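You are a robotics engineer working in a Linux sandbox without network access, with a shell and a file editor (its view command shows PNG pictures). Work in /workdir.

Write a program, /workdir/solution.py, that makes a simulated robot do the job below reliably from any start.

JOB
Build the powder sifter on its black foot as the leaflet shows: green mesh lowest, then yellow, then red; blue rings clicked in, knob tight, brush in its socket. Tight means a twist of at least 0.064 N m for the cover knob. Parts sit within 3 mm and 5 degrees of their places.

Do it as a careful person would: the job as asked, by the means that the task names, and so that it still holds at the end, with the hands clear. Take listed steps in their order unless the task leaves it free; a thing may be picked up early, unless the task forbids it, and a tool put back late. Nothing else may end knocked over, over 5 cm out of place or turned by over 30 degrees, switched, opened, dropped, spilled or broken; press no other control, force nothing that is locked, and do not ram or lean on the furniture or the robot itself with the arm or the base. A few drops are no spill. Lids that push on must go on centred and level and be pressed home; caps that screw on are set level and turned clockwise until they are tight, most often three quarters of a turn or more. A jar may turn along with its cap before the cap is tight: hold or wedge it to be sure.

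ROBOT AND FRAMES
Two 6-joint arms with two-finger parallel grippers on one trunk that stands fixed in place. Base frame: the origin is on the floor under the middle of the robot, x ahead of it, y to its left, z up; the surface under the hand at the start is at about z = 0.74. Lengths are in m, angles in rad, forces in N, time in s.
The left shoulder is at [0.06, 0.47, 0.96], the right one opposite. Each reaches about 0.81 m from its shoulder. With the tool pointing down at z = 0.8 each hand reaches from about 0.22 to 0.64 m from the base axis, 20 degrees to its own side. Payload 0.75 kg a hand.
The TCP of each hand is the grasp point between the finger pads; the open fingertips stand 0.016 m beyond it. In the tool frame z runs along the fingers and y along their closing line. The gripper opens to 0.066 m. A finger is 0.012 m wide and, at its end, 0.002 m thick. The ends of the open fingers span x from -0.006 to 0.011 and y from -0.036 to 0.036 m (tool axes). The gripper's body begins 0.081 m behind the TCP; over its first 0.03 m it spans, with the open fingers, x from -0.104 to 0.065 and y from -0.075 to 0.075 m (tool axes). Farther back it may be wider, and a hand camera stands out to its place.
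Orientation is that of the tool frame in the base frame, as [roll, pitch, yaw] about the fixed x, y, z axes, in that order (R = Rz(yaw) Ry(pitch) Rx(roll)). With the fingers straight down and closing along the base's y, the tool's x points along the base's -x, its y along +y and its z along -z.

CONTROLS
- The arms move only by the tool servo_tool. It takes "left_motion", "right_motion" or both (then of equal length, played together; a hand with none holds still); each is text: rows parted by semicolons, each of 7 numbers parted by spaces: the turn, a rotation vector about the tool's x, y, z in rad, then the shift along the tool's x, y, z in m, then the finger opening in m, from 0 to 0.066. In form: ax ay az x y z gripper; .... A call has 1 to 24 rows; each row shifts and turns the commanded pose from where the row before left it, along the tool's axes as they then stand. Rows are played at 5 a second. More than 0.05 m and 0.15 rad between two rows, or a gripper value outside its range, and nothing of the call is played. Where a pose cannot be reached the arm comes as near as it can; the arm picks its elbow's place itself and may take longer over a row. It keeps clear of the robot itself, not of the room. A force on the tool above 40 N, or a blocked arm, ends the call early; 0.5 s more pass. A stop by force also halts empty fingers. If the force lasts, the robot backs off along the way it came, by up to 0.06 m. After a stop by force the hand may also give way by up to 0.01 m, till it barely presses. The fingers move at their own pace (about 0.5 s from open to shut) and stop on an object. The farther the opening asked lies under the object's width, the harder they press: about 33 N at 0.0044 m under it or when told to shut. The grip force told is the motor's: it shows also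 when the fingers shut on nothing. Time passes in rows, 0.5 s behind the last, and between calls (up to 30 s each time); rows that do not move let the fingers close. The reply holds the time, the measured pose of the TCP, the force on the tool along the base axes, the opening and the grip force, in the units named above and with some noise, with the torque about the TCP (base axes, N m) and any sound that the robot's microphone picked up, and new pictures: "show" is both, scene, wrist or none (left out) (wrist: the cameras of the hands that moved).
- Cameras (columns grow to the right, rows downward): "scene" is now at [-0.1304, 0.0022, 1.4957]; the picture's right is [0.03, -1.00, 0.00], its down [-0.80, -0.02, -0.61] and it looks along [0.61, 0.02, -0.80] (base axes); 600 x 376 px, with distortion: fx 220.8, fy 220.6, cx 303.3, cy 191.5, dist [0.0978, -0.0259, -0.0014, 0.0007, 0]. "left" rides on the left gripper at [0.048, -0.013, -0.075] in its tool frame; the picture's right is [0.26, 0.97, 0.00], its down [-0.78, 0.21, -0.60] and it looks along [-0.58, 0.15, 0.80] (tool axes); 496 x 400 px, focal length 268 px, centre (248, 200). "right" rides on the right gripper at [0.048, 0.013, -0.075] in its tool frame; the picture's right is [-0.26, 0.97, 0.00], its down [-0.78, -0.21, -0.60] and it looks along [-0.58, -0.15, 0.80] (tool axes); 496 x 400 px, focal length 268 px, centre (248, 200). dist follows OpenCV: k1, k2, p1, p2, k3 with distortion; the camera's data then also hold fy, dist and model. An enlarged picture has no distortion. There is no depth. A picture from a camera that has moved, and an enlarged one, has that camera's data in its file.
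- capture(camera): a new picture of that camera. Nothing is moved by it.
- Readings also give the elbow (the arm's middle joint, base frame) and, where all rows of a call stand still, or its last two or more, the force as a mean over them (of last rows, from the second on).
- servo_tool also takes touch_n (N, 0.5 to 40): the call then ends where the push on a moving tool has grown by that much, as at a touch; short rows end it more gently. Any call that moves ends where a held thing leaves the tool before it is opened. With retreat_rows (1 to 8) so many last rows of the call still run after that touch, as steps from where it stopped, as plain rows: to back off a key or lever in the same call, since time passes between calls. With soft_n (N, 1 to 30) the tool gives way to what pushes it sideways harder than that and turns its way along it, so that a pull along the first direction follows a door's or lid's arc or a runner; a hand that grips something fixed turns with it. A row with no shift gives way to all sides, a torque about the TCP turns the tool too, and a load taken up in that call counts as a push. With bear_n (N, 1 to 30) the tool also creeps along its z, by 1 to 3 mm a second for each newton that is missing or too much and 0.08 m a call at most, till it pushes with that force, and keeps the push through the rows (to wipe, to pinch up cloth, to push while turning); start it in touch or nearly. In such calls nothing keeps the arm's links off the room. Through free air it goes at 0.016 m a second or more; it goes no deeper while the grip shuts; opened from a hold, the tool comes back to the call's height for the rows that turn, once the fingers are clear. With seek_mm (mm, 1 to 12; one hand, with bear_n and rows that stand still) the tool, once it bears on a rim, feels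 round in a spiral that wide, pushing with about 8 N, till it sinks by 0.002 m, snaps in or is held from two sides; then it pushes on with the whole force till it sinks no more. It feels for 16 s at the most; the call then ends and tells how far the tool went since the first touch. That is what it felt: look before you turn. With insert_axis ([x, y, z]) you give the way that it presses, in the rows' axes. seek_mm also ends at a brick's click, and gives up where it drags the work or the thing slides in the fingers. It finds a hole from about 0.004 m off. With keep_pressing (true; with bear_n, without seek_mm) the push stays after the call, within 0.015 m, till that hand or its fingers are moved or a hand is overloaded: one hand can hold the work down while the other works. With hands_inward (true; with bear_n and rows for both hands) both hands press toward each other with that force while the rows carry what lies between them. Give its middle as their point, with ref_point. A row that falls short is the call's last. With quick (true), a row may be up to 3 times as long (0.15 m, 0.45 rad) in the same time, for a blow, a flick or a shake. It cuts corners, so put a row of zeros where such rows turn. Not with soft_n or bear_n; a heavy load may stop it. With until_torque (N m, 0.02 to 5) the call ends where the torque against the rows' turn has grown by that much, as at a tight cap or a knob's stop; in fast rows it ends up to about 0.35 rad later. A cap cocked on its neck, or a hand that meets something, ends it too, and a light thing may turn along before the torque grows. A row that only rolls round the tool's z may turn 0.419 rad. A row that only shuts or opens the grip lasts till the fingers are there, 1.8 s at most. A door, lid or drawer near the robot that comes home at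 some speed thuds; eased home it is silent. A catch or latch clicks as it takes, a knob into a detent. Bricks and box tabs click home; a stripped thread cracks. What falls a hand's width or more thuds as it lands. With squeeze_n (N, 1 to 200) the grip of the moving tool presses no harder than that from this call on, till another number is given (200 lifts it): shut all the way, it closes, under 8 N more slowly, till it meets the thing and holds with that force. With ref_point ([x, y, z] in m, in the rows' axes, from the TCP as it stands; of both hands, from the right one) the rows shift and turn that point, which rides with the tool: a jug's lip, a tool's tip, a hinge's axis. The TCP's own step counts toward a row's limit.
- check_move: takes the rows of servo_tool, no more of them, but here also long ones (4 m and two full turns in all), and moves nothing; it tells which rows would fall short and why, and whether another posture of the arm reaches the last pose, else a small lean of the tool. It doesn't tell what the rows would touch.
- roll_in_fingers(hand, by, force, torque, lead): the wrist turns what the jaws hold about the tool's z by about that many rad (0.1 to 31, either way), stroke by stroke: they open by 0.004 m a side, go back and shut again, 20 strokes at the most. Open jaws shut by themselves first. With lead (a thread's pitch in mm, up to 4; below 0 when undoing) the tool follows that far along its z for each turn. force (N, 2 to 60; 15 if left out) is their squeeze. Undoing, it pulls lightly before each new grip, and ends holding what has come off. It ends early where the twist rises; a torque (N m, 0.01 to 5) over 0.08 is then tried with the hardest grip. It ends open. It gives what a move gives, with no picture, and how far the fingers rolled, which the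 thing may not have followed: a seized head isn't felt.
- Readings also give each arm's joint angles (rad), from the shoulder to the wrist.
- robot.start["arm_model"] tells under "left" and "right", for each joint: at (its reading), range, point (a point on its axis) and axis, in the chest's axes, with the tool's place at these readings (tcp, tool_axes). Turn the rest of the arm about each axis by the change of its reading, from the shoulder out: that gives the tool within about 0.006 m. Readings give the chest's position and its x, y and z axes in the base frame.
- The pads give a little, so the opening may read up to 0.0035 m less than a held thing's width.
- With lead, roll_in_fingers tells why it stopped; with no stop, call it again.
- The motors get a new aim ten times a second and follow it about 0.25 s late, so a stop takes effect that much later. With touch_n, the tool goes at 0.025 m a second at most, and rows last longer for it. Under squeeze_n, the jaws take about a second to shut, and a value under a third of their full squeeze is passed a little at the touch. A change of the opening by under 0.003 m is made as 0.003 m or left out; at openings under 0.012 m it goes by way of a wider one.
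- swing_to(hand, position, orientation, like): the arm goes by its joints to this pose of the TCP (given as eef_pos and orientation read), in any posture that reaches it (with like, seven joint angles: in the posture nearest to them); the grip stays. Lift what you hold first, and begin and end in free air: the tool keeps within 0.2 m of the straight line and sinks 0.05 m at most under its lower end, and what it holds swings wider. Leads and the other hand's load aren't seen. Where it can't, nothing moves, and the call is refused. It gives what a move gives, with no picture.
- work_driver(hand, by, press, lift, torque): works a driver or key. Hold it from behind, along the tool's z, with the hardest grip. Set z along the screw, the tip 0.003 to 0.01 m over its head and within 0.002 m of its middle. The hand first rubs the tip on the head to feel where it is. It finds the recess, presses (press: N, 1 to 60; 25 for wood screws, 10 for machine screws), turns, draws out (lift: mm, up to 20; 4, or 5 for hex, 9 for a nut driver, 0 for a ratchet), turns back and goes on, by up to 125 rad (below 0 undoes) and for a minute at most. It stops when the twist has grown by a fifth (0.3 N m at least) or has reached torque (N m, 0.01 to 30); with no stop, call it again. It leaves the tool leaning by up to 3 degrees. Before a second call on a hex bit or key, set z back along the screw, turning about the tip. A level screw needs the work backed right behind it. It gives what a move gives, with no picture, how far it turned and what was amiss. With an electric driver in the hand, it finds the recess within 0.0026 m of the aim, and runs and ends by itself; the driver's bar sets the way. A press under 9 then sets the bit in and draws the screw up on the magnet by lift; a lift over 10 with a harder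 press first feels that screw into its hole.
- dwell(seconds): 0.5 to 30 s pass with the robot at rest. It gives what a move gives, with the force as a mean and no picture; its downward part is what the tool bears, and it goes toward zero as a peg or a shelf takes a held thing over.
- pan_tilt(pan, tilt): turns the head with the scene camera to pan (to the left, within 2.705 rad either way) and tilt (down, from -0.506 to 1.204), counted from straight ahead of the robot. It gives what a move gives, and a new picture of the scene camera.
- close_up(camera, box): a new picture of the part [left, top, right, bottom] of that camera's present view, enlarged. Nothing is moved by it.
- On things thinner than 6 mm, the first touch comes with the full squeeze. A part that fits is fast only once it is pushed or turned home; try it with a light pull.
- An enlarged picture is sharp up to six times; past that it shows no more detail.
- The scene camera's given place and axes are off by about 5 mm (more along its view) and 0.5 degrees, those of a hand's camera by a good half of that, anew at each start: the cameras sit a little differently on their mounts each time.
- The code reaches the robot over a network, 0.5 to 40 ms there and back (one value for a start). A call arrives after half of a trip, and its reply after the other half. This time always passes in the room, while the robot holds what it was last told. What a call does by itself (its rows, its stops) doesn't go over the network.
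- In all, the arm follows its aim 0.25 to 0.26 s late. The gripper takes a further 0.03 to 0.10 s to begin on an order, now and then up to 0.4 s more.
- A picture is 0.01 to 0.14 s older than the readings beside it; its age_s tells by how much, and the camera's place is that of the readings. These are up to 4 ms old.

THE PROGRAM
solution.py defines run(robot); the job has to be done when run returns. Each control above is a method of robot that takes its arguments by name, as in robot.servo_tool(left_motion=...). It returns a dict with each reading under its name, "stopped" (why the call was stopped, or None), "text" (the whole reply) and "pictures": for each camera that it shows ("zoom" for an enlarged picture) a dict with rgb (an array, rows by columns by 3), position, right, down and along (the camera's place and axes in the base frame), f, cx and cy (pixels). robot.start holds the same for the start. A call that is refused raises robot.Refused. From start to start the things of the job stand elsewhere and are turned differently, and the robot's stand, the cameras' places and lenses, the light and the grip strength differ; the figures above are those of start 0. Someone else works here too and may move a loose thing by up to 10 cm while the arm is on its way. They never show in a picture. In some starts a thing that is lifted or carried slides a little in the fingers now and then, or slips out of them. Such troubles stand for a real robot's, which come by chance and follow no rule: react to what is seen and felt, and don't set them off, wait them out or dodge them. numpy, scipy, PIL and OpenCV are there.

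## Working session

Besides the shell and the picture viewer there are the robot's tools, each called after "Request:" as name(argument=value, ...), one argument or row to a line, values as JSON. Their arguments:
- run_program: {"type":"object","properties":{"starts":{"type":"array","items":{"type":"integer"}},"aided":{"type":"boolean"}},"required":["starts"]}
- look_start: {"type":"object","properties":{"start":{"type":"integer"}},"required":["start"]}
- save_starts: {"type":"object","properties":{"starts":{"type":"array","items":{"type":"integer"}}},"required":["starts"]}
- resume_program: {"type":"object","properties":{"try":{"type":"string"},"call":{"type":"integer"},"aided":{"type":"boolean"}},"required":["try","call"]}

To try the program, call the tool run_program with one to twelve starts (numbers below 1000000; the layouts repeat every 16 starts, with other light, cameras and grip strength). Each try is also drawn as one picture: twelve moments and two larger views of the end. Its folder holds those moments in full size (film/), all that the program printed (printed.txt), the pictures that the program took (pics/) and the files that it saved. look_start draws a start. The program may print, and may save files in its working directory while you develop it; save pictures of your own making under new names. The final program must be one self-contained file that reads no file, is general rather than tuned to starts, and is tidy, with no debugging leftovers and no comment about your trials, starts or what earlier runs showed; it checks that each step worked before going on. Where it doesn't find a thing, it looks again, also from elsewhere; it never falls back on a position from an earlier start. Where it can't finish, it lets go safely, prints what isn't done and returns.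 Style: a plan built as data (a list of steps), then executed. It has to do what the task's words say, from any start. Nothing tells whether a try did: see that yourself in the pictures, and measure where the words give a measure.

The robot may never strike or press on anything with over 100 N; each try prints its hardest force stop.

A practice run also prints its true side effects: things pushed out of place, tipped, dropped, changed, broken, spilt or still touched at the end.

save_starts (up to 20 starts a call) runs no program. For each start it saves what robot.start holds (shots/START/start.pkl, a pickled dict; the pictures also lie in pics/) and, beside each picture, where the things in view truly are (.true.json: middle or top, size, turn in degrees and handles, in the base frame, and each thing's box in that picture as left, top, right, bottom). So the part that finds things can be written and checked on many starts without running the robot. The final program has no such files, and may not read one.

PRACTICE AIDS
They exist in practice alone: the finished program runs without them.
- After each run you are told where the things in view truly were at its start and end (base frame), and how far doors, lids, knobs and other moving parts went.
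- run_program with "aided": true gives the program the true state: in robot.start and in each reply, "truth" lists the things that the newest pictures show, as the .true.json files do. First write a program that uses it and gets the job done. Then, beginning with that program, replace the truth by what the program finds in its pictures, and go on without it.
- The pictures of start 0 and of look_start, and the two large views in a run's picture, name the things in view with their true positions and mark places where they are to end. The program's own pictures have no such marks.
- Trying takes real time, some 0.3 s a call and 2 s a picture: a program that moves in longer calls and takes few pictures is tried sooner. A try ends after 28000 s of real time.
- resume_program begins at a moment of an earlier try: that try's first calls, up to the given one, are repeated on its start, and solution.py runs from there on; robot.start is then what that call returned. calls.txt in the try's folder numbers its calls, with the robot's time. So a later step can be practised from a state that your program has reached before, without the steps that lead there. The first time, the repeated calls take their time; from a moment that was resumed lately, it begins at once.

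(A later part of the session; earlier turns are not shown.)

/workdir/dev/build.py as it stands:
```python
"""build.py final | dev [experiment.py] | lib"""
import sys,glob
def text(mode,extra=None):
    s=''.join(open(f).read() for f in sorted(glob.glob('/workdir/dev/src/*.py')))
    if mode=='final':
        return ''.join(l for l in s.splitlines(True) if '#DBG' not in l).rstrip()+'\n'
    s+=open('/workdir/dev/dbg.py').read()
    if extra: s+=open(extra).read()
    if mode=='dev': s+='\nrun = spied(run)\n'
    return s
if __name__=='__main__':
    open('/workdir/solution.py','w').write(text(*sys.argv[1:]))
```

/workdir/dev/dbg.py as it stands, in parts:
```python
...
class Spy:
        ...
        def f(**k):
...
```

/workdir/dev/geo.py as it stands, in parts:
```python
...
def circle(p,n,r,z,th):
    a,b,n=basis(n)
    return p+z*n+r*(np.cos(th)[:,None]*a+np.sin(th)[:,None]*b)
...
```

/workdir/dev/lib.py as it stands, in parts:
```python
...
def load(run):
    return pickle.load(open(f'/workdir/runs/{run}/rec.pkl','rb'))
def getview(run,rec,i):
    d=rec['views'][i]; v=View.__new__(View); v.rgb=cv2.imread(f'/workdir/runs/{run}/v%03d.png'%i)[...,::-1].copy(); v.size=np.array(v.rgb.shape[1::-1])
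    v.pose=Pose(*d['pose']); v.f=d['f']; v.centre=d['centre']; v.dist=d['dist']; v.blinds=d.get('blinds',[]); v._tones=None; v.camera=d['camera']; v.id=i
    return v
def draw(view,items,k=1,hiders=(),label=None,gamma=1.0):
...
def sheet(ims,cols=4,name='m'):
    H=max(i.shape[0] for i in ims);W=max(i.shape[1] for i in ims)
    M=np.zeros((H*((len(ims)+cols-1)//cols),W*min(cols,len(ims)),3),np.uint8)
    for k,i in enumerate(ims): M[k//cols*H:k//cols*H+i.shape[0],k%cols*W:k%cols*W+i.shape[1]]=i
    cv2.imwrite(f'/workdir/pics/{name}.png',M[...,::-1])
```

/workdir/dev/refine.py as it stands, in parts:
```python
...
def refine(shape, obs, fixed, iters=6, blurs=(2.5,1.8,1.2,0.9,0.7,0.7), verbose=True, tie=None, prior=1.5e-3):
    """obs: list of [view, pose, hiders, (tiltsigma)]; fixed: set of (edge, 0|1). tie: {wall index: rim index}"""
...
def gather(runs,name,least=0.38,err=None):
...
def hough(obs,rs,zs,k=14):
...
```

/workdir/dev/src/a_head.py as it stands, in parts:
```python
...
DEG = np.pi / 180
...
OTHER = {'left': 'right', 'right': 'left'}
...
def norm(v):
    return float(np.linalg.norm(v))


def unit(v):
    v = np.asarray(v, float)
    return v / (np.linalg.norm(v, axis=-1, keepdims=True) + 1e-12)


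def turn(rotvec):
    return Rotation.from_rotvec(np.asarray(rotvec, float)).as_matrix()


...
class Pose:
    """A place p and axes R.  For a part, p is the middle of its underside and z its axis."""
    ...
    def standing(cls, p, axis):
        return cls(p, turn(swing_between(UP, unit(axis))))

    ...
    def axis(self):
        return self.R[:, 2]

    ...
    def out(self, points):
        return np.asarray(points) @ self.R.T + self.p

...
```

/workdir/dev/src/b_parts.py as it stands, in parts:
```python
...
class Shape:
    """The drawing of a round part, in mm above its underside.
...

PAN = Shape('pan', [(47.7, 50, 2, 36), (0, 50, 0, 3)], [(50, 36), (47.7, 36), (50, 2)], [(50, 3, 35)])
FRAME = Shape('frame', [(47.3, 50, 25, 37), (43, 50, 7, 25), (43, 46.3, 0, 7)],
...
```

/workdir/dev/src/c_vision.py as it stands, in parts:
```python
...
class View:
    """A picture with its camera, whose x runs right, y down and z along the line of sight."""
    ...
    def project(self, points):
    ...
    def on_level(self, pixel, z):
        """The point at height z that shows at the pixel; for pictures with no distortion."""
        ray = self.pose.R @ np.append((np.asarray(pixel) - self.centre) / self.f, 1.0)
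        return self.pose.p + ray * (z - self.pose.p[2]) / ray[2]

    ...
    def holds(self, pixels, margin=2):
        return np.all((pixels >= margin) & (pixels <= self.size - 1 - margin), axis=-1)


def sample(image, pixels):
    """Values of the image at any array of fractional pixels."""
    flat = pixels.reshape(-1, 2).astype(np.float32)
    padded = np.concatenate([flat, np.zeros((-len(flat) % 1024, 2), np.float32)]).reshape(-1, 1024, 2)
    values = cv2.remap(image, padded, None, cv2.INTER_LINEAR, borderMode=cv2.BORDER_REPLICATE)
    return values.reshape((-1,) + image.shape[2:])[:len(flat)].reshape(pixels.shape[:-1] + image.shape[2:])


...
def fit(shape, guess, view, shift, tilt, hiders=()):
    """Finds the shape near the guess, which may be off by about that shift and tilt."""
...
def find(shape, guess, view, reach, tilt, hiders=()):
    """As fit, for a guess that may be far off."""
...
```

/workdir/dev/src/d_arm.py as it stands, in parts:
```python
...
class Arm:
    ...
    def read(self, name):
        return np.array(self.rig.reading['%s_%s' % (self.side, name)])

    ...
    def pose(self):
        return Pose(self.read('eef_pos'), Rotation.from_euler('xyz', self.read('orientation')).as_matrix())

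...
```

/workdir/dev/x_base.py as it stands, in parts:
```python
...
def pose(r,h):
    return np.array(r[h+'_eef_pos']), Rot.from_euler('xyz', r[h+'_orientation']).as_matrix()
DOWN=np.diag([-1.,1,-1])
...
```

View /workdir/pics/m.png

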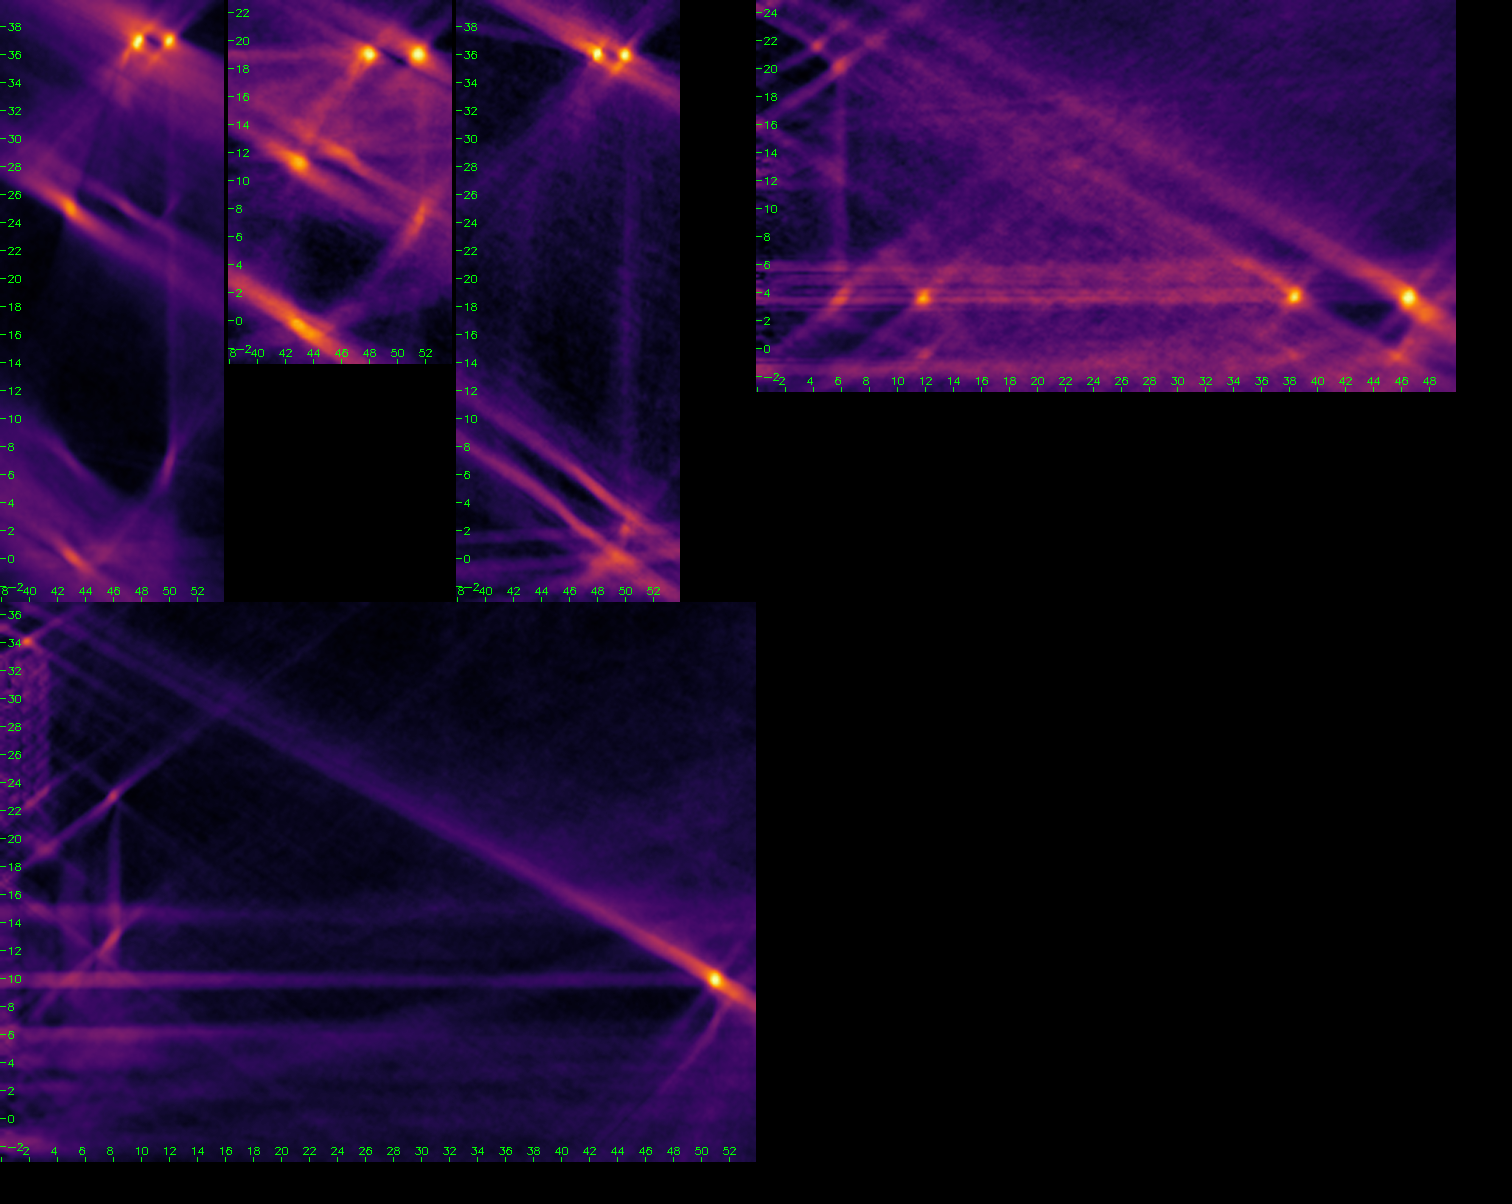

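```bash
cd /workdir/dev; python - <<'E'
s=open('src/b_parts.py').read()
s=s[:s.index("PAN = Shape")]+'''PAN = Shape('pan', [(48, 50, 2, 36), (0, 48, 0, 3)], [(50, 36), (47.95, 36), (50, 2)], [(50, 3, 35)])
FRAME = Shape('frame', [(47.5, 50, 25, 37), (43, 50, 7, 25), (43, 46.5, 0, 7)],
              [(50, 37), (47.75, 37), (43, 25), (47, 25), (43, 0), (50, 7)], [(50, 8, 36)])
RING = Shape('ring', [(47.5, 51.5, 11.6, 19.3), (43, 51.5, 7.3, 11.6), (43, 46.5, 0, 7.3)],
             [(51.5, 19.3), (48, 19.3), (43, 11.55), (46.9, 11.6), (43, 0), (51.5, 7.3)], [(51.5, 8, 19)])
MESH = Shape('mesh', [(38.2, 46.5, 0, 4), (0, 12, 0, 4), (0, 5.9, 4, 22)],
             [(46.5, 4), (38.2, 4), (12, 4), (4.3, 22), (5.9, 20.5), (46.5, 0.8)], [(5.9, 5, 20)], middle=4)
SWEEPER = Shape('sweeper', [(6.5, 11, 0, 14)], [(11, 14), (8, 14), (6.6, 12.6), (11, 0)], [(11, 5, 13)])
COVER = Shape('cover', [(0, 51, 6, 10), (0, 20, 10, 12), (43, 46.5, 0, 6), (0, 8, 10, 23), (0, 3, 23, 34)],
              [(51, 10), (51, 6), (8, 13), (8, 23), (2, 34)], [(8, 14, 22), (2.9, 24, 33)], middle=10)
KNOB = Shape('knob', [(0, 12.3, 0, 14.5), (0, 10, 14.5, 18)], [(10, 18), (12.4, 14.5), (12.6, 0)], [(12.7, 1, 13)])
BRUSH = Shape('brush', [(0, 6.5, 0, 65), (0, 7.5, 65, 85), (0, 10, 85, 119)], [(7.5, 65), (7.5, 85)],
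              [(6.5, 25, 64), (7.5, 66, 84)], middle=70)
FOOT = Shape('foot', [(0, 62, 0, 12), (51, 57, 12, 20)], [(57, 20), (52, 20), (51, 12), (62, 11), (62, 0)], [(62, 1, 10)])
SOCKET = Shape('socket', [(7.5, 13, 0, 28)], [(12.5, 28), (9.5, 28), (7.5, 26), (13, 0)], [(13, 1, 26)])
'''
open('src/b_parts.py','w').write(s)
E
cat > t4.py <<'E'
from refine import *
R=['008_start0','008_start6','009_start0','009_start1','009_start6']
ims=[];ov=[]
def refit(obs,shape,sh=3e-3):
    for o in obs: o[1]=fit(shape,o[1],o[0],sh,2*DEG).pose
    return obs
for shape,fixed,tie,rs,zs in ((SWEEPER,{(0,1),(3,1)},{0:0},(0,16),(-3,18)),(KNOB,{(0,1),(2,1)},{},(0,16),(-3,22))):
    obs=[o for o in gather(R,shape.name) if o[1].p[2]<0.8]
    obs=refine(shape,refit(obs,shape,5e-3),fixed,tie=tie,blurs=(5,4,3,2.5,1.8,1.2,.9,.7))
    ims.append(hough(obs,np.arange(*rs,.1),np.arange(*zs,.1),18)); ov.append(draw(obs[-1][0],[(shape,obs[-1][1])]))
run='009_start9'; rec=load(run)
for shape,ids,guess,rs,zs in ((FOOT,(0,2,4,18,20,22),Pose([.545,-.06,.752]),(44,70),(-4,26)),(SOCKET,(1,2,3,4,19,20,21,22),Pose([.465,-.06,.764]),(0,20),(-8,34))):
    obs=[]
    for i in ids:
        v=getview(run,rec,i); f=find(shape,guess,v,.025,1*DEG); print(i,f.pose.p,f.pose.axis[:2]/DEG,round(f.score,2)); obs.append([v,f.pose,()])
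    ov+=[draw(o[0],[(shape,o[1])],gamma=.6) for o in obs[:2]]
    ims.append(hough(obs,np.arange(*rs,.15),np.arange(*zs,.15),11))
sheet(ov+[np.hstack([cv2.copyMakeBorder(i,0,470-i.shape[0],0,4,0) for i in ims[k:k+2]]) for k in (0,2)],3)
E
python t4.py
```

```text
sweeper 4 views; scores [0.6  0.71 0.72 0.69]
   (11.06,14.00 ±0.03,0.00 s0.81 n457) (7.65,14.40 ±0.02,0.01 s0.71 n330) (6.67,13.28 ±0.03,0.03 s0.93 n154) (10.97,0.00 ±0.05,0.00 s0.36 n242)
   walls (11.06 s0.54 n106)
knob 4 views; scores [0.51 0.53 0.56 0.52]
   (10.08,18.00 ±0.02,0.00 s0.76 n404) (12.66,13.91 ±0.03,0.02 s0.45 n326) (12.67,0.00 ±0.04,0.00 s0.31 n263)
   walls (12.54 s0.50 n152)
0 [ 0.5495 -0.0467  0.7488] [-1.3119 -5.4619] 0.38
2 [ 0.536  -0.0573  0.7407] [-0.9021 -4.7306] 0.39
4 [ 0.5403 -0.0373  0.767 ] [-0.0959 -1.6004] 0.25
18 [ 0.5386 -0.0637  0.7572] [ 2.5544 -3.6816] 0.36
20 [ 0.547  -0.0718  0.7589] [ 3.1072 -4.1711] 0.37
22 [ 0.5351 -0.0811  0.7535] [ 2.203  -3.8028] 0.33
1 [ 0.4657 -0.0459  0.7564] [-0.2995 -2.5728] 0.44
2 [ 0.4542 -0.0576  0.7485] [-1.2062 -0.0405] 0.3
3 [ 0.4536 -0.0546  0.7479] [-0.776  -4.9357] 0.48
4 [ 0.4764 -0.0327  0.7715] [ 0.5885 -0.5379] 0.29
19 [ 0.457  -0.0552  0.7701] [ 2.6228 -4.0099] 0.6
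20 [ 0.4698 -0.0561  0.7697] [ 0.9319 -0.589 ] 0.25
21 [ 0.4711 -0.0475  0.762 ] [-0.9868  0.8043] 0.17
22 [ 0.4688 -0.0734  0.7628] [-0.04   -0.2451] 0.27
```

View /workdir/pics/m.png

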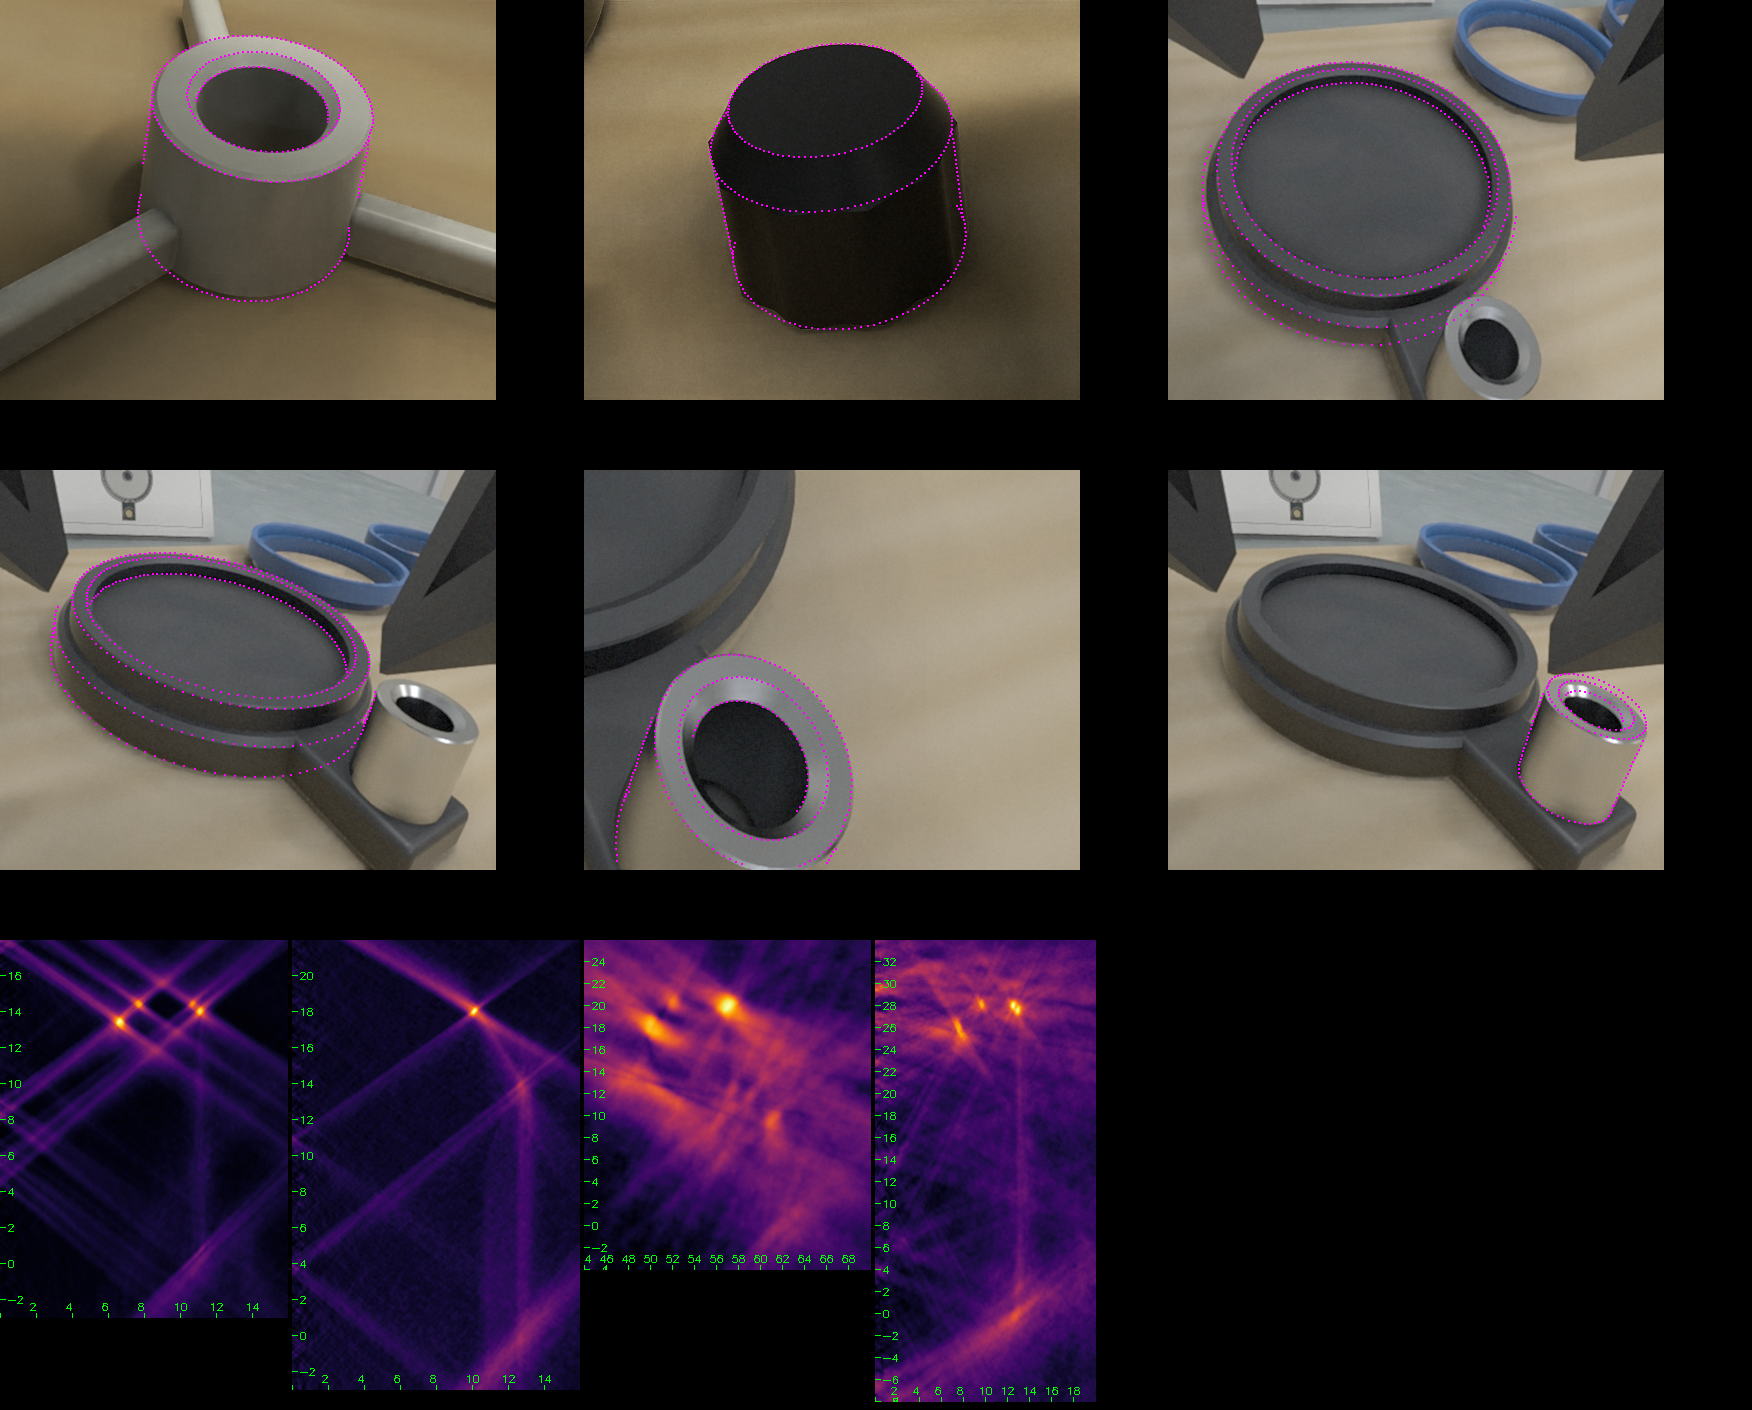

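```bash
cd /workdir/dev; cat > t5.py <<'E'
from refine import *
run='009_start9'; rec=load(run); ov=[];ims=[]
FOOT = Shape('foot', [(0, 61, 0, 10), (50, 57, 10, 19)], [(57, 20), (52, 20), (50, 18),(50,13), (61, 9.5), (61, -1),(57,12)], [(61, 1, 9),(57,13,19)])
SOCKET = Shape('socket', [(7.8, 13, 0, 27)], [(12.5, 28), (9.7, 28), (7.8, 26), (13, 0),(13,27.4)], [(13, 1, 26)])
for shape,ids,guess,rs,zs,fixed,tie in ((FOOT,(0,2,18,20,22),Pose([.545,-.06,.752]),(44,70),(-4,26),{(0,0),(0,1)},{0:4,1:0}),(SOCKET,(0,1,2,3,4,18,19,20),Pose([.46,-.055,.757]),(0,20),(-8,34),{(3,0),(0,1)},{0:3})):
    obs=[]
    for i in ids:
        v=getview(run,rec,i); f=find(shape,Pose.standing(guess.p,[0,-.06,1]),v,.025,2*DEG); obs.append([v,f.pose,()])
    refine(shape,obs,fixed,tie=tie,blurs=(4,3,2.5,1.8,1.2,.9,.7),prior=.5e-3)
    for i,o in zip(ids,obs): print(i,o[1].p,o[1].axis[:2]/DEG)
    ov+=[draw(o[0],[(shape,o[1])],gamma=.6) for o in obs[1:4:2]]
    ims.append(hough(obs,np.arange(*rs,.15),np.arange(*zs,.15),9))
rec=load('009_start1')
sheet(ov+[np.hstack([cv2.copyMakeBorder(i,0,400-i.shape[0],0,4,0) for i in ims])]+[draw(getview('009_start1',rec,i),[],gamma=.7) for i in (23,29,30,31)],3)
E
python t5.py
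```

```text
foot 5 views; scores [0.56 0.52 0.56 0.48 0.43]
   (57.00,20.00 ±0.00,0.00 s0.62 n650) (51.83,20.53 ±0.04,0.05 s0.34 n650) (49.92,18.17 ±0.05,0.05 s0.72 n464) (50.85,11.85 ±0.50,0.50 s0.00 n0) (60.93,9.51 ±0.04,0.06 s0.52 n326) (60.16,-1.97 ±0.10,0.12 s0.45 n198) (57.22,12.23 ±0.06,0.10 s0.36 n277)
   walls (60.93 s0.47 n34) (57.00 s0.21 n24)
0 [ 0.5491 -0.0465  0.7491] [-1.4888 -5.6754]
2 [ 0.5358 -0.0572  0.7407] [-0.8867 -5.0748]
18 [ 0.5384 -0.0639  0.7574] [ 2.6674 -4.038 ]
20 [ 0.5475 -0.0715  0.7586] [ 3.1147 -4.2925]
22 [ 0.5437 -0.0829  0.751 ] [ 1.722  -4.2807]
socket 8 views; scores [0.56 0.67 0.43 0.58 0.34 0.6  0.68 0.29]
   (12.62,28.00 ±0.02,0.00 s0.55 n584) (9.67,28.12 ±0.02,0.02 s0.54 n455) (7.60,25.85 ±0.02,0.03 s0.70 n242) (13.00,0.66 ±0.00,0.08 s0.27 n226) (13.05,27.53 ±0.02,0.02 s0.55 n596)
   walls (13.00 s0.63 n279)
0 [ 0.4667 -0.0453  0.7542] [-1.0585 -6.3971]
1 [ 0.4669 -0.0457  0.7541] [-1.3633 -5.8573]
2 [ 0.4538 -0.0552  0.7476] [-0.5805 -5.0841]
3 [ 0.4536 -0.0546  0.7478] [-0.6684 -5.1914]
4 [ 0.4705 -0.0571  0.765 ] [-4.4064 -4.7257]
18 [ 0.4572 -0.0546  0.7689] [ 3.0348 -3.7686]
19 [ 0.4571 -0.0548  0.7692] [ 3.0069 -3.7528]
20 [ 0.4694 -0.056   0.7698] [ 2.5756 -5.1283]
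```

View /workdir/pics/m.png

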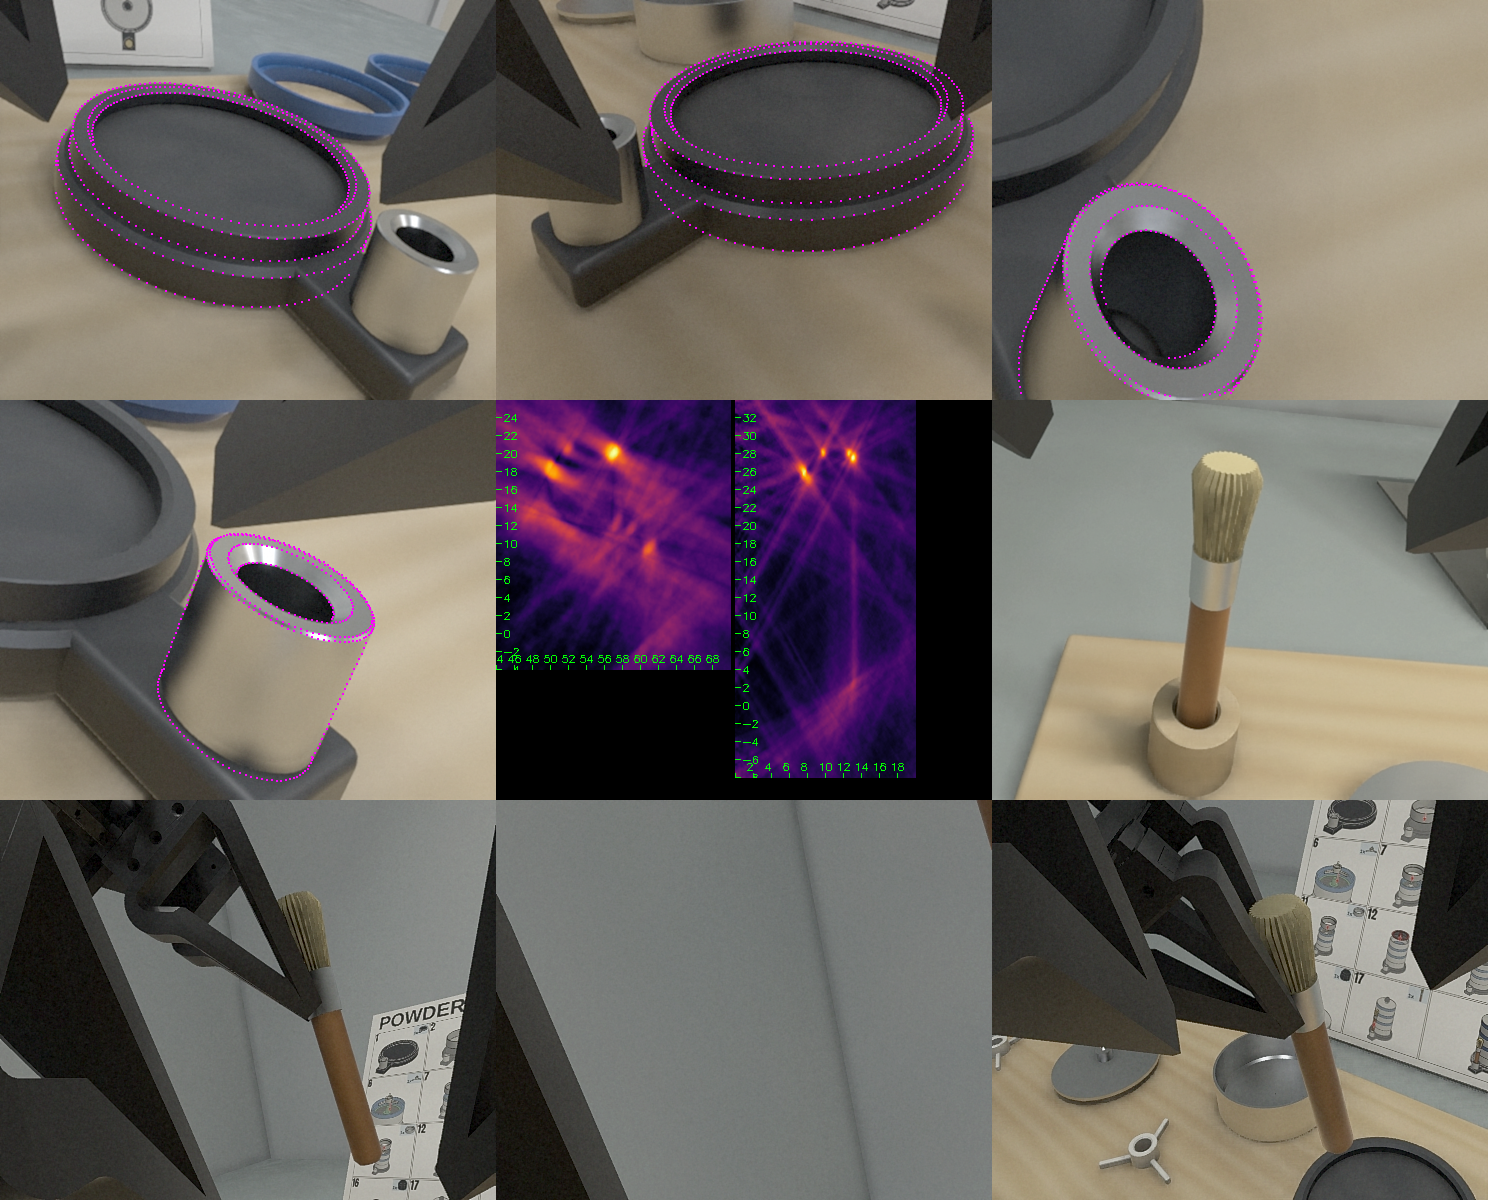

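```bash
cd /workdir/dev; cat > t6.py <<'E'
from refine import *
run='009_start1'; rec=load(run); ov=[]
BRUSH = Shape('brush', [(0, 6.5, 1, 68), (0, 7.5, 68, 85), (0, 9, 85, 118)], [(7.5, 68), (7.5, 86),(8.5,119),(5,0)], [(6.5, 28, 64), (7.5, 70, 84)], middle=70)
obs=[]
for i,g,t in ((23,Pose([.59,.385,.757]),2),(25,Pose([.5939,.385,.7575]),2),(29,Pose([.471,-.002,.90]),8),(31,Pose([.471,-.002,.90]),8)):
    v=getview(run,rec,i); best=None
    for ax in ([(0,0)] if t==2 else [(0,0),(-.1,.1),(-.15,.15),(-.05,.15)]):
        f=find(BRUSH,Pose.standing(g.p,[*ax,1]),v,.03,4*DEG)
        if best is None or f.score>best.score: best=f
    obs.append([v,best.pose,()])
refine(BRUSH,obs,{(2,1),(3,1)},tie={1:0},blurs=(6,5,4,3,2.5,1.8,1.2,.9,.7),prior=1e-3)
for o in obs: print(o[1].p,o[1].axis[:2]/DEG); ov.append(draw(o[0],[(BRUSH,o[1])],k=1,gamma=.7))
# fingers
run='009_start9'; rec=load(run)
for i in (7,11,25,29):
    v=getview(run,rec,i); d=rec['views'][i]; P,q,w=d['arms'][d['camera']]; P=Pose(*P); im=(255*(v.rgb/255.)**.5).astype(np.uint8)
    for s in (-1,1):
        pts=np.array([[-.006,s*w/2,-.03],[-.006,s*w/2,.016],[.006,s*w/2,.016],[.03,s*w/2,-.03]])
        cv2.polylines(im,[np.int32(v.project(P.out(pts)))],False,(255,0,255))
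    print(i,d['camera'],w); ov.append(im[::-1,::-1])
sheet(ov,4)
E
python t6.py
```

```text
brush 4 views; scores [0.57 0.62 0.54 0.45]
   (7.90,67.47 ±0.10,0.40 s0.13 n60) (7.50,86.00 ±1.00,1.00 s0.00 n0) (8.51,119.00 ±0.18,0.00 s0.59 n93) (1.22,0.00 ±0.44,0.00 s0.76 n16)
   walls (6.68 s0.76 n140) (7.90 s0.33 n52)
[0.5902 0.3839 0.7477] [2.5987 1.8547]
[0.5962 0.3847 0.7495] [0.3871 1.8432]
[ 0.4799 -0.0413  0.8894] [2.5608 9.8647]
[ 0.4776 -0.0268  0.8893] [-4.6465  4.1342]
7 left 0.066
11 left 0.025
25 right 0.066
29 right 0.025
```

View /workdir/pics/m.png

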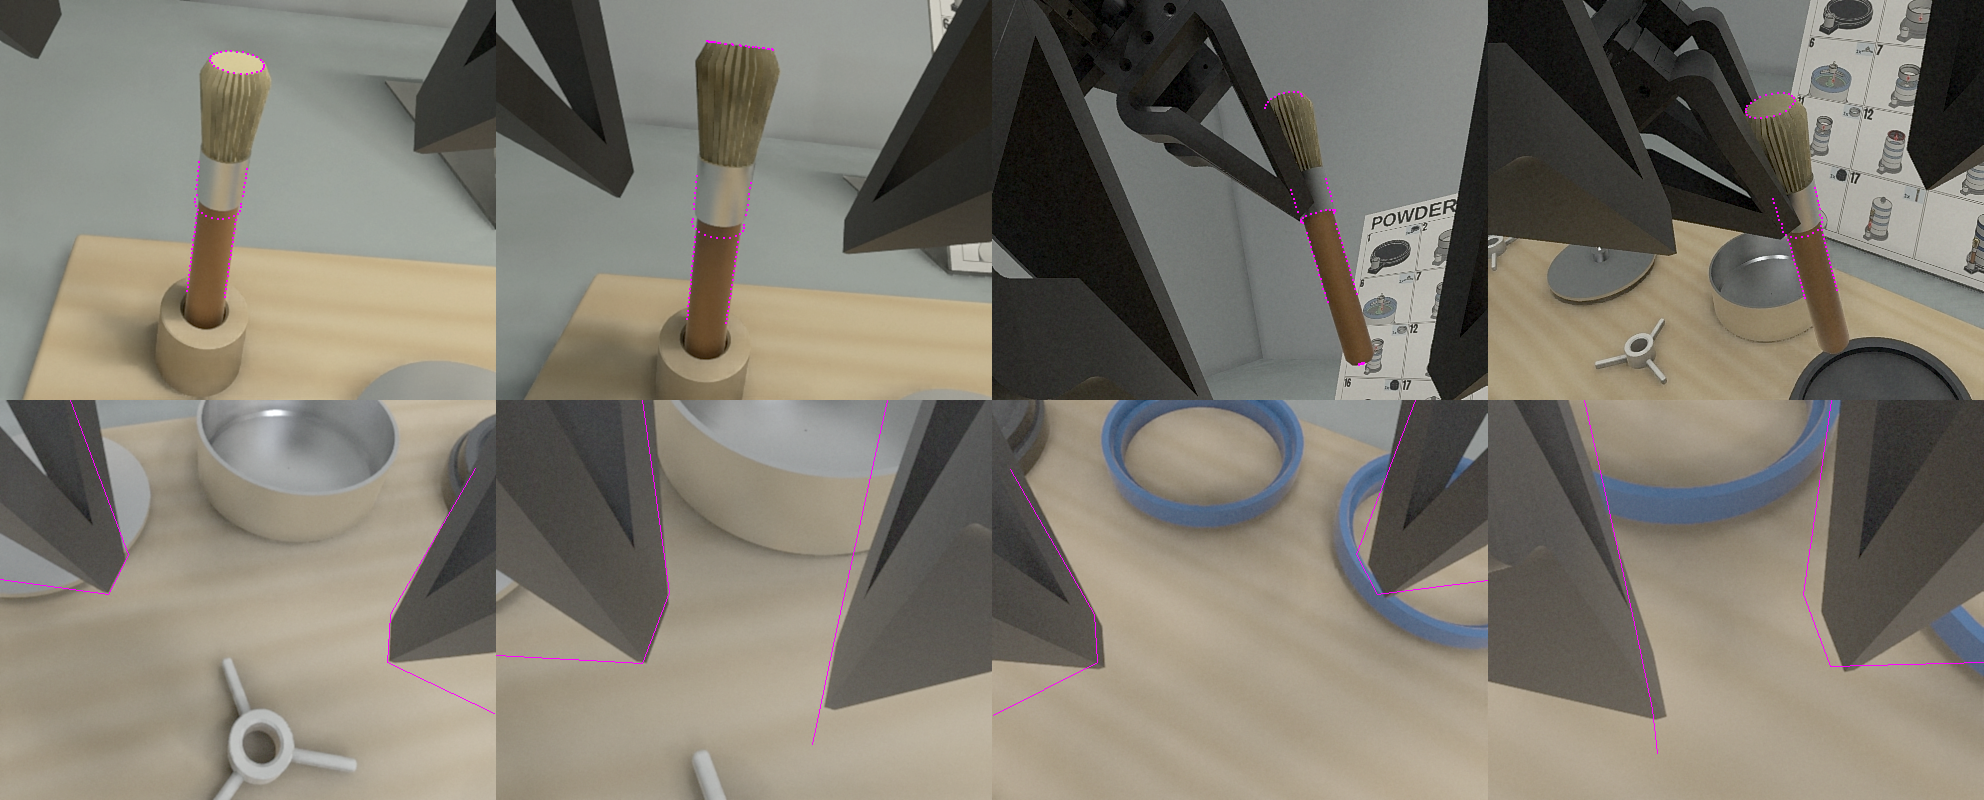

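```bash
cd /workdir/dev; python - <<'E'
s=open('src/b_parts.py').read()
s=s[:s.index("SWEEPER = Shape")]+'''SWEEPER = Shape('sweeper', [(6.6, 11, 0, 14)], [(11, 13.6), (7.6, 14), (6.6, 12.9), (10.9, -0.2)], [(11, 5, 13)])
COVER = Shape('cover', [(0, 51, 6, 10), (0, 20, 10, 12), (43, 46.5, 0, 6), (0, 8, 10, 23), (0, 3, 23, 34)],
              [(51, 10), (51, 6), (8, 13), (8, 23), (2, 34)], [(8, 14, 22), (2.9, 24, 33)], middle=10)
KNOB = Shape('knob', [(0, 12.4, 0, 14), (0, 10, 14, 18)], [(10.05, 18), (12.6, 13.9), (12.65, 0)], [(12.6, 1, 13)])
BRUSH = Shape('brush', [(0, 6.5, 1, 70), (0, 7.5, 70, 88), (0, 8, 88, 119)], [(7.5, 70.3), (7.5, 88), (8.5, 119), (5, 0)],
              [(6.6, 26, 68), (7.6, 72, 86)], middle=70)
FOOT = Shape('foot', [(0, 61.5, 0, 12), (51, 58, 12, 21)],
             [(58, 22.3), (52.7, 22.7), (50.8, 20.4), (62, 11.7), (61.3, 0), (58.1, 14.4)], [(62, 1, 11)])
SOCKET = Shape('socket', [(7.5, 12.6, 0, 26)], [(12.25, 26.5), (9.4, 26.6), (7.4, 24.4), (12.6, 0), (12.65, 26)], [(12.6, 1, 25)])
'''
open('src/b_parts.py','w').write(s)
E
cat > fing.py <<'E'
from lib import *
from scipy.optimize import least_squares
import json
def PoseOf(st,side): return Pose(st[side+'_eef_pos'],Rotation.from_euler('xyz',st[side+'_orientation']).as_matrix())
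sets=[]  # (view, toolpose, width, group)
for s in range(16):
    st=pickle.load(open(f'/workdir/shots/{s}/start.pkl','rb'))
    for side in OTHER: sets.append((View(st['pictures'][side]),PoseOf(st,side),st[side+'_width'],len(sets),side))
run='009_start9'; rec=load(run)
for i in list(range(6,12))+list(range(24,30)):
    d=rec['views'][i]; P,q,w=d['arms'][d['camera']]; sets.append((getview(run,rec,i),Pose(*P),w,18+(d['camera']=='right'),d['camera']))
def segs(x,w):
    T1,T2,T3=x[0:3],x[3:6],x[6:9]; A=T1+np.array([x[9],x[10],-1])*.03; B=T3+np.array([x[11],x[12],-1])*.02
    out=[]
    for s in (1,-1):
        m=lambda p:(p+[0,w/2,0])*[1,s,1]
        out+=[(m(T1),m(A)),(m(T1),m(T2)),(m(T3),m(B))]
    return out
def pts(x,w):
    P=[];W=[]
    for a,b in segs(x,w):
        t=np.linspace(.12,.88,10)[:,None]; P.append(a+t*(b-a)); W.append(np.tile(unit(b-a),(10,1)))
    return np.vstack(P),np.vstack(W)
def edges(v,P,W,reach):
    u=v.project(P); al=unit(v.project(P+1e-5*W)-u); ac=np.c_[al[:,1],-al[:,0]]
    st=np.arange(-reach,reach+.1,.5); g=sample(v.tones,u[:,None]+st[:,None]*ac[:,None]); d=np.linalg.norm(g[:,2:]-g[:,:-2],axis=-1)
    k=d.argmax(1).clip(1,d.shape[1]-2); r=np.arange(len(k)); a,b,c=d[r,k-1],d[r,k],d[r,k+1]
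    off=st[k+1]+.25*np.clip((a-c)/np.minimum(a-2*b+c,-1e-9),-1,1)
    return u+off[:,None]*ac,ac,(b>.05)&v.holds(u,4)
x0=np.array([-.002,0,.016, .007,0,.016, .007,.002,.016, -.4,0, .4,.5]); G=32
z=np.r_[x0,np.zeros(6*G)]
for reach in (12,9,6,4,3,2):
    def world(z,k):
        v,T,w,g,_=sets[k]; c=z[13+6*g:19+6*g]; P,W=pts(z[:13],w); T2=Pose(T.p+T.R@c[:3],T.R@turn(c[3:])); return T2.out(P),W@T2.R.T
    E=[edges(sets[k][0],*world(z,k),reach*(1 if k<32 or k%2==0 else 2)) for k in range(len(sets))]
    def res(z):
        r=[(((sets[k][0].project(world(z,k)[0])-E[k][0])*E[k][1]).sum(1)*E[k][2]) for k in range(len(sets))]
        return np.concatenate(r+[(z[13:].reshape(-1,6)/([.002]*3+[.005]*3)).ravel()*.5,(z[:13]-x0)/([.003]*9+[.5]*4)*.3])
    from scipy.sparse import lil_matrix
    n=len(res(z)); S=lil_matrix((n,len(z)))
    for k,s_ in enumerate(sets): S[60*k:60*k+60,:13]=1; S[60*k:60*k+60,13+6*s_[3]:19+6*s_[3]]=1
    o=60*len(sets)
    for j in range(6*G): S[o+j,13+j]=1
    for j in range(13): S[o+6*G+j,j]=1
    z=least_squares(res,z,jac_sparsity=S,loss='soft_l1',f_scale=max(reach/6,.3),x_scale='jac',max_nfev=25).x
    r=res(z)[:o]; print(reach,np.round(z[:9]*1e3,2),np.round(z[9:13],3),'med',np.median(abs(r[r!=0])).round(2))
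C=z[13:].reshape(-1,6); print('mean L',C[0::2].mean(0)*1e3,'mean R',C[1::2].mean(0)*1e3,'sd',C.std(0)*1e3)
ims=[]
for k in (0,1,32+1,32+5,32+7,32+11):
    v=sets[k][0]; im=(255*(v.rgb/255.)**.5).astype(np.uint8)
    for u in v.project(world(z,k)[0]): cv2.circle(im,tuple(int(round(c)) for c in u),1,(255,0,255),-1)
    ims.append(im[::-1,::-1])
sheet(ims,3)
E
time python fing.py
```

```text
12 [  -3.93   -0.11   15.67 -468.76   -0.33   12.49   19.24   11.12  -15.81] [-0.375  0.095  0.227  1.36 ] med 0.42
9 [ -1.62  -0.08  16.22 193.33   1.37  16.77  17.19  64.17 -23.92] [-0.376  0.108  0.187  3.105] med 0.39
6 [-2.27  0.24 16.4   7.49 -5.74 16.24  7.    2.   16.  ] [-0.376  0.106  0.4    0.5  ] med 0.16
4 [-2.48  0.12 16.67 11.79 -6.73 17.93 13.05 19.96  0.68] [-0.364  0.103  0.335 -0.145] med 0.32
3 [ -1.51  -0.1   16.11  -0.25   0.84  16.46  23.59  13.49 -29.21] [-0.372  0.105  0.324 -0.056] med 0.2
2 [ -1.34  -0.13  15.73   7.01   5.95  18.59  20.85  13.62 -21.88] [-0.369  0.103  0.286  0.036] med 0.15
mean L [-0.4345  0.1517  0.1859 -0.1132  0.3088 -1.0073] mean R [-0.4417 -0.9256 -0.5528 -0.3188 -1.7515 -1.3663] sd [3.3599 1.6127 4.8254 2.4955 4.5803 4.8364]
real	0m15.433s
user	0m15.462s
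sys	0m0.132s
```

View /workdir/pics/m.png

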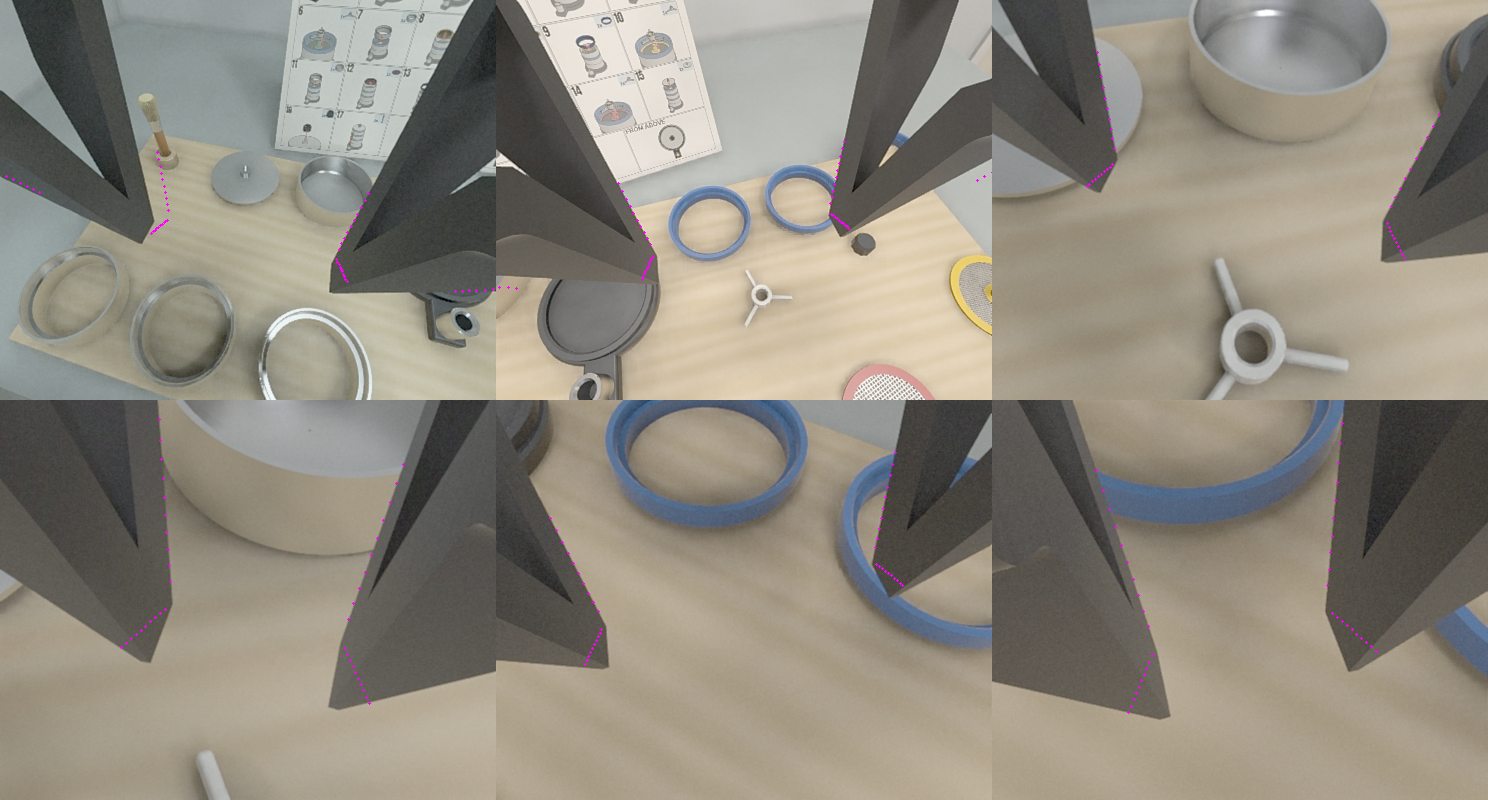

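```bash
cd /workdir/dev; python - <<'E'
s=open('fing.py').read()
s=s.replace("x0=np.array([-.002,0,.016, .007,0,.016, .007,.002,.016, -.4,0, .4,.5]); G=32\n",'''x0=np.array([-.002,0,.016, .007,0,.016, .007,.002,.016, -.37,.1, .4,.5]); G=32
def un(p): return np.array([495-p[0],399-p[1]],float)
picks={33:{1:[(124,160),(109,192),(0,117)],-1:[(392,223),(390,260),(496,246)]},37:{1:[(172,203),(150,262),(0,150)],-1:[(342,248),(329,306),(496,274)]}}
def r0(x):
    r=[]
    for k,d in picks.items():
        v,T,w=sets[k][:3]; S=segs(x,w)
        for s,(t1,t2,b) in d.items():
            q=S[:3] if s==1 else S[3:]
            r+=list(v.project(T.out(q[1][0]))-un(t1))+list(v.project(T.out(q[1][1]))-un(t2))
            a,c=v.project(T.out(q[2][0])),v.project(T.out(q[2][1])); e=unit(c-a); r.append(e[0]*(un(b)-a)[1]-e[1]*(un(b)-a)[0])
    return np.r_[r,(x[6:9]-x[3:6]-[0,.0015,0])*3000]
o=least_squares(r0,x0,x_scale='jac'); print(np.round(o.x[:9]*1e3,1),o.x[9:],np.round(o.fun,0)); x0=o.x; x0[[2,5,8]]=.016
''').replace("(z[:13]-x0)/([.003]*9+[.5]*4)*.3","(z[:13]-x0)/([.002,.001,1e-5]*3+[.2]*4)").replace("(12,9,6,4,3,2)","(10,8,6,4,3,2,2)")
open('fing.py','w').write(s)
E
time python fing.py
```

```text
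[-5.2  0.8 18.7  4.4  0.7 18.9  4.4  2.2 18.9] [ 482.4116 -157.4796   -0.2003    1.233 ] [-2. -2. -1. -1. -2.  2.  1.  3. -0.  1.  4. -2.  3.  1.  3.  0.  3.  0.  1.  1. -0.  0.  0.]
10 [32.79  0.1  16.   22.74 -0.53 16.    6.8  -1.56 16.  ] [ 482.412 -157.48     0.033    0.686] med 0.57
8 [-3.94 -2.49 16.   53.28  0.63 16.    7.56 -3.95 16.  ] [ 482.412 -157.48     0.27     0.249] med 0.44
6 [-4.8  -0.82 16.    4.86 -1.18 16.    7.12 -4.04 16.  ] [ 482.412 -157.48     0.288    0.191] med 0.35
4 [-4.85  0.47 16.    7.72  0.29 16.    6.25 -1.74 16.  ] [ 482.412 -157.48     0.26     0.319] med 0.18
3 [ 4.24 -0.09 16.   10.28  0.05 16.    6.31  0.02 16.  ] [ 482.412 -157.48     0.22     0.44 ] med 0.19
2 [-5.21 -0.3  16.    4.47 -0.14 16.    7.19  1.93 16.  ] [ 482.412 -157.48     0.209    0.428] med 0.14
2 [-4.65  0.05 16.    3.97 -0.22 16.    7.25  2.11 16.  ] [ 482.412 -157.48     0.208    0.425] med 0.17
mean L [ 0.2067 -0.5857  0.5721 -0.778  -0.4368 -1.1266] mean R [-1.2924 -0.3045 -1.3309 -0.4013  0.1045 -1.4407] sd [3.7093 1.8992 2.4941 4.0292 1.4794 3.3375]
real	0m18.223s
user	0m18.328s
sys	0m0.096s
```

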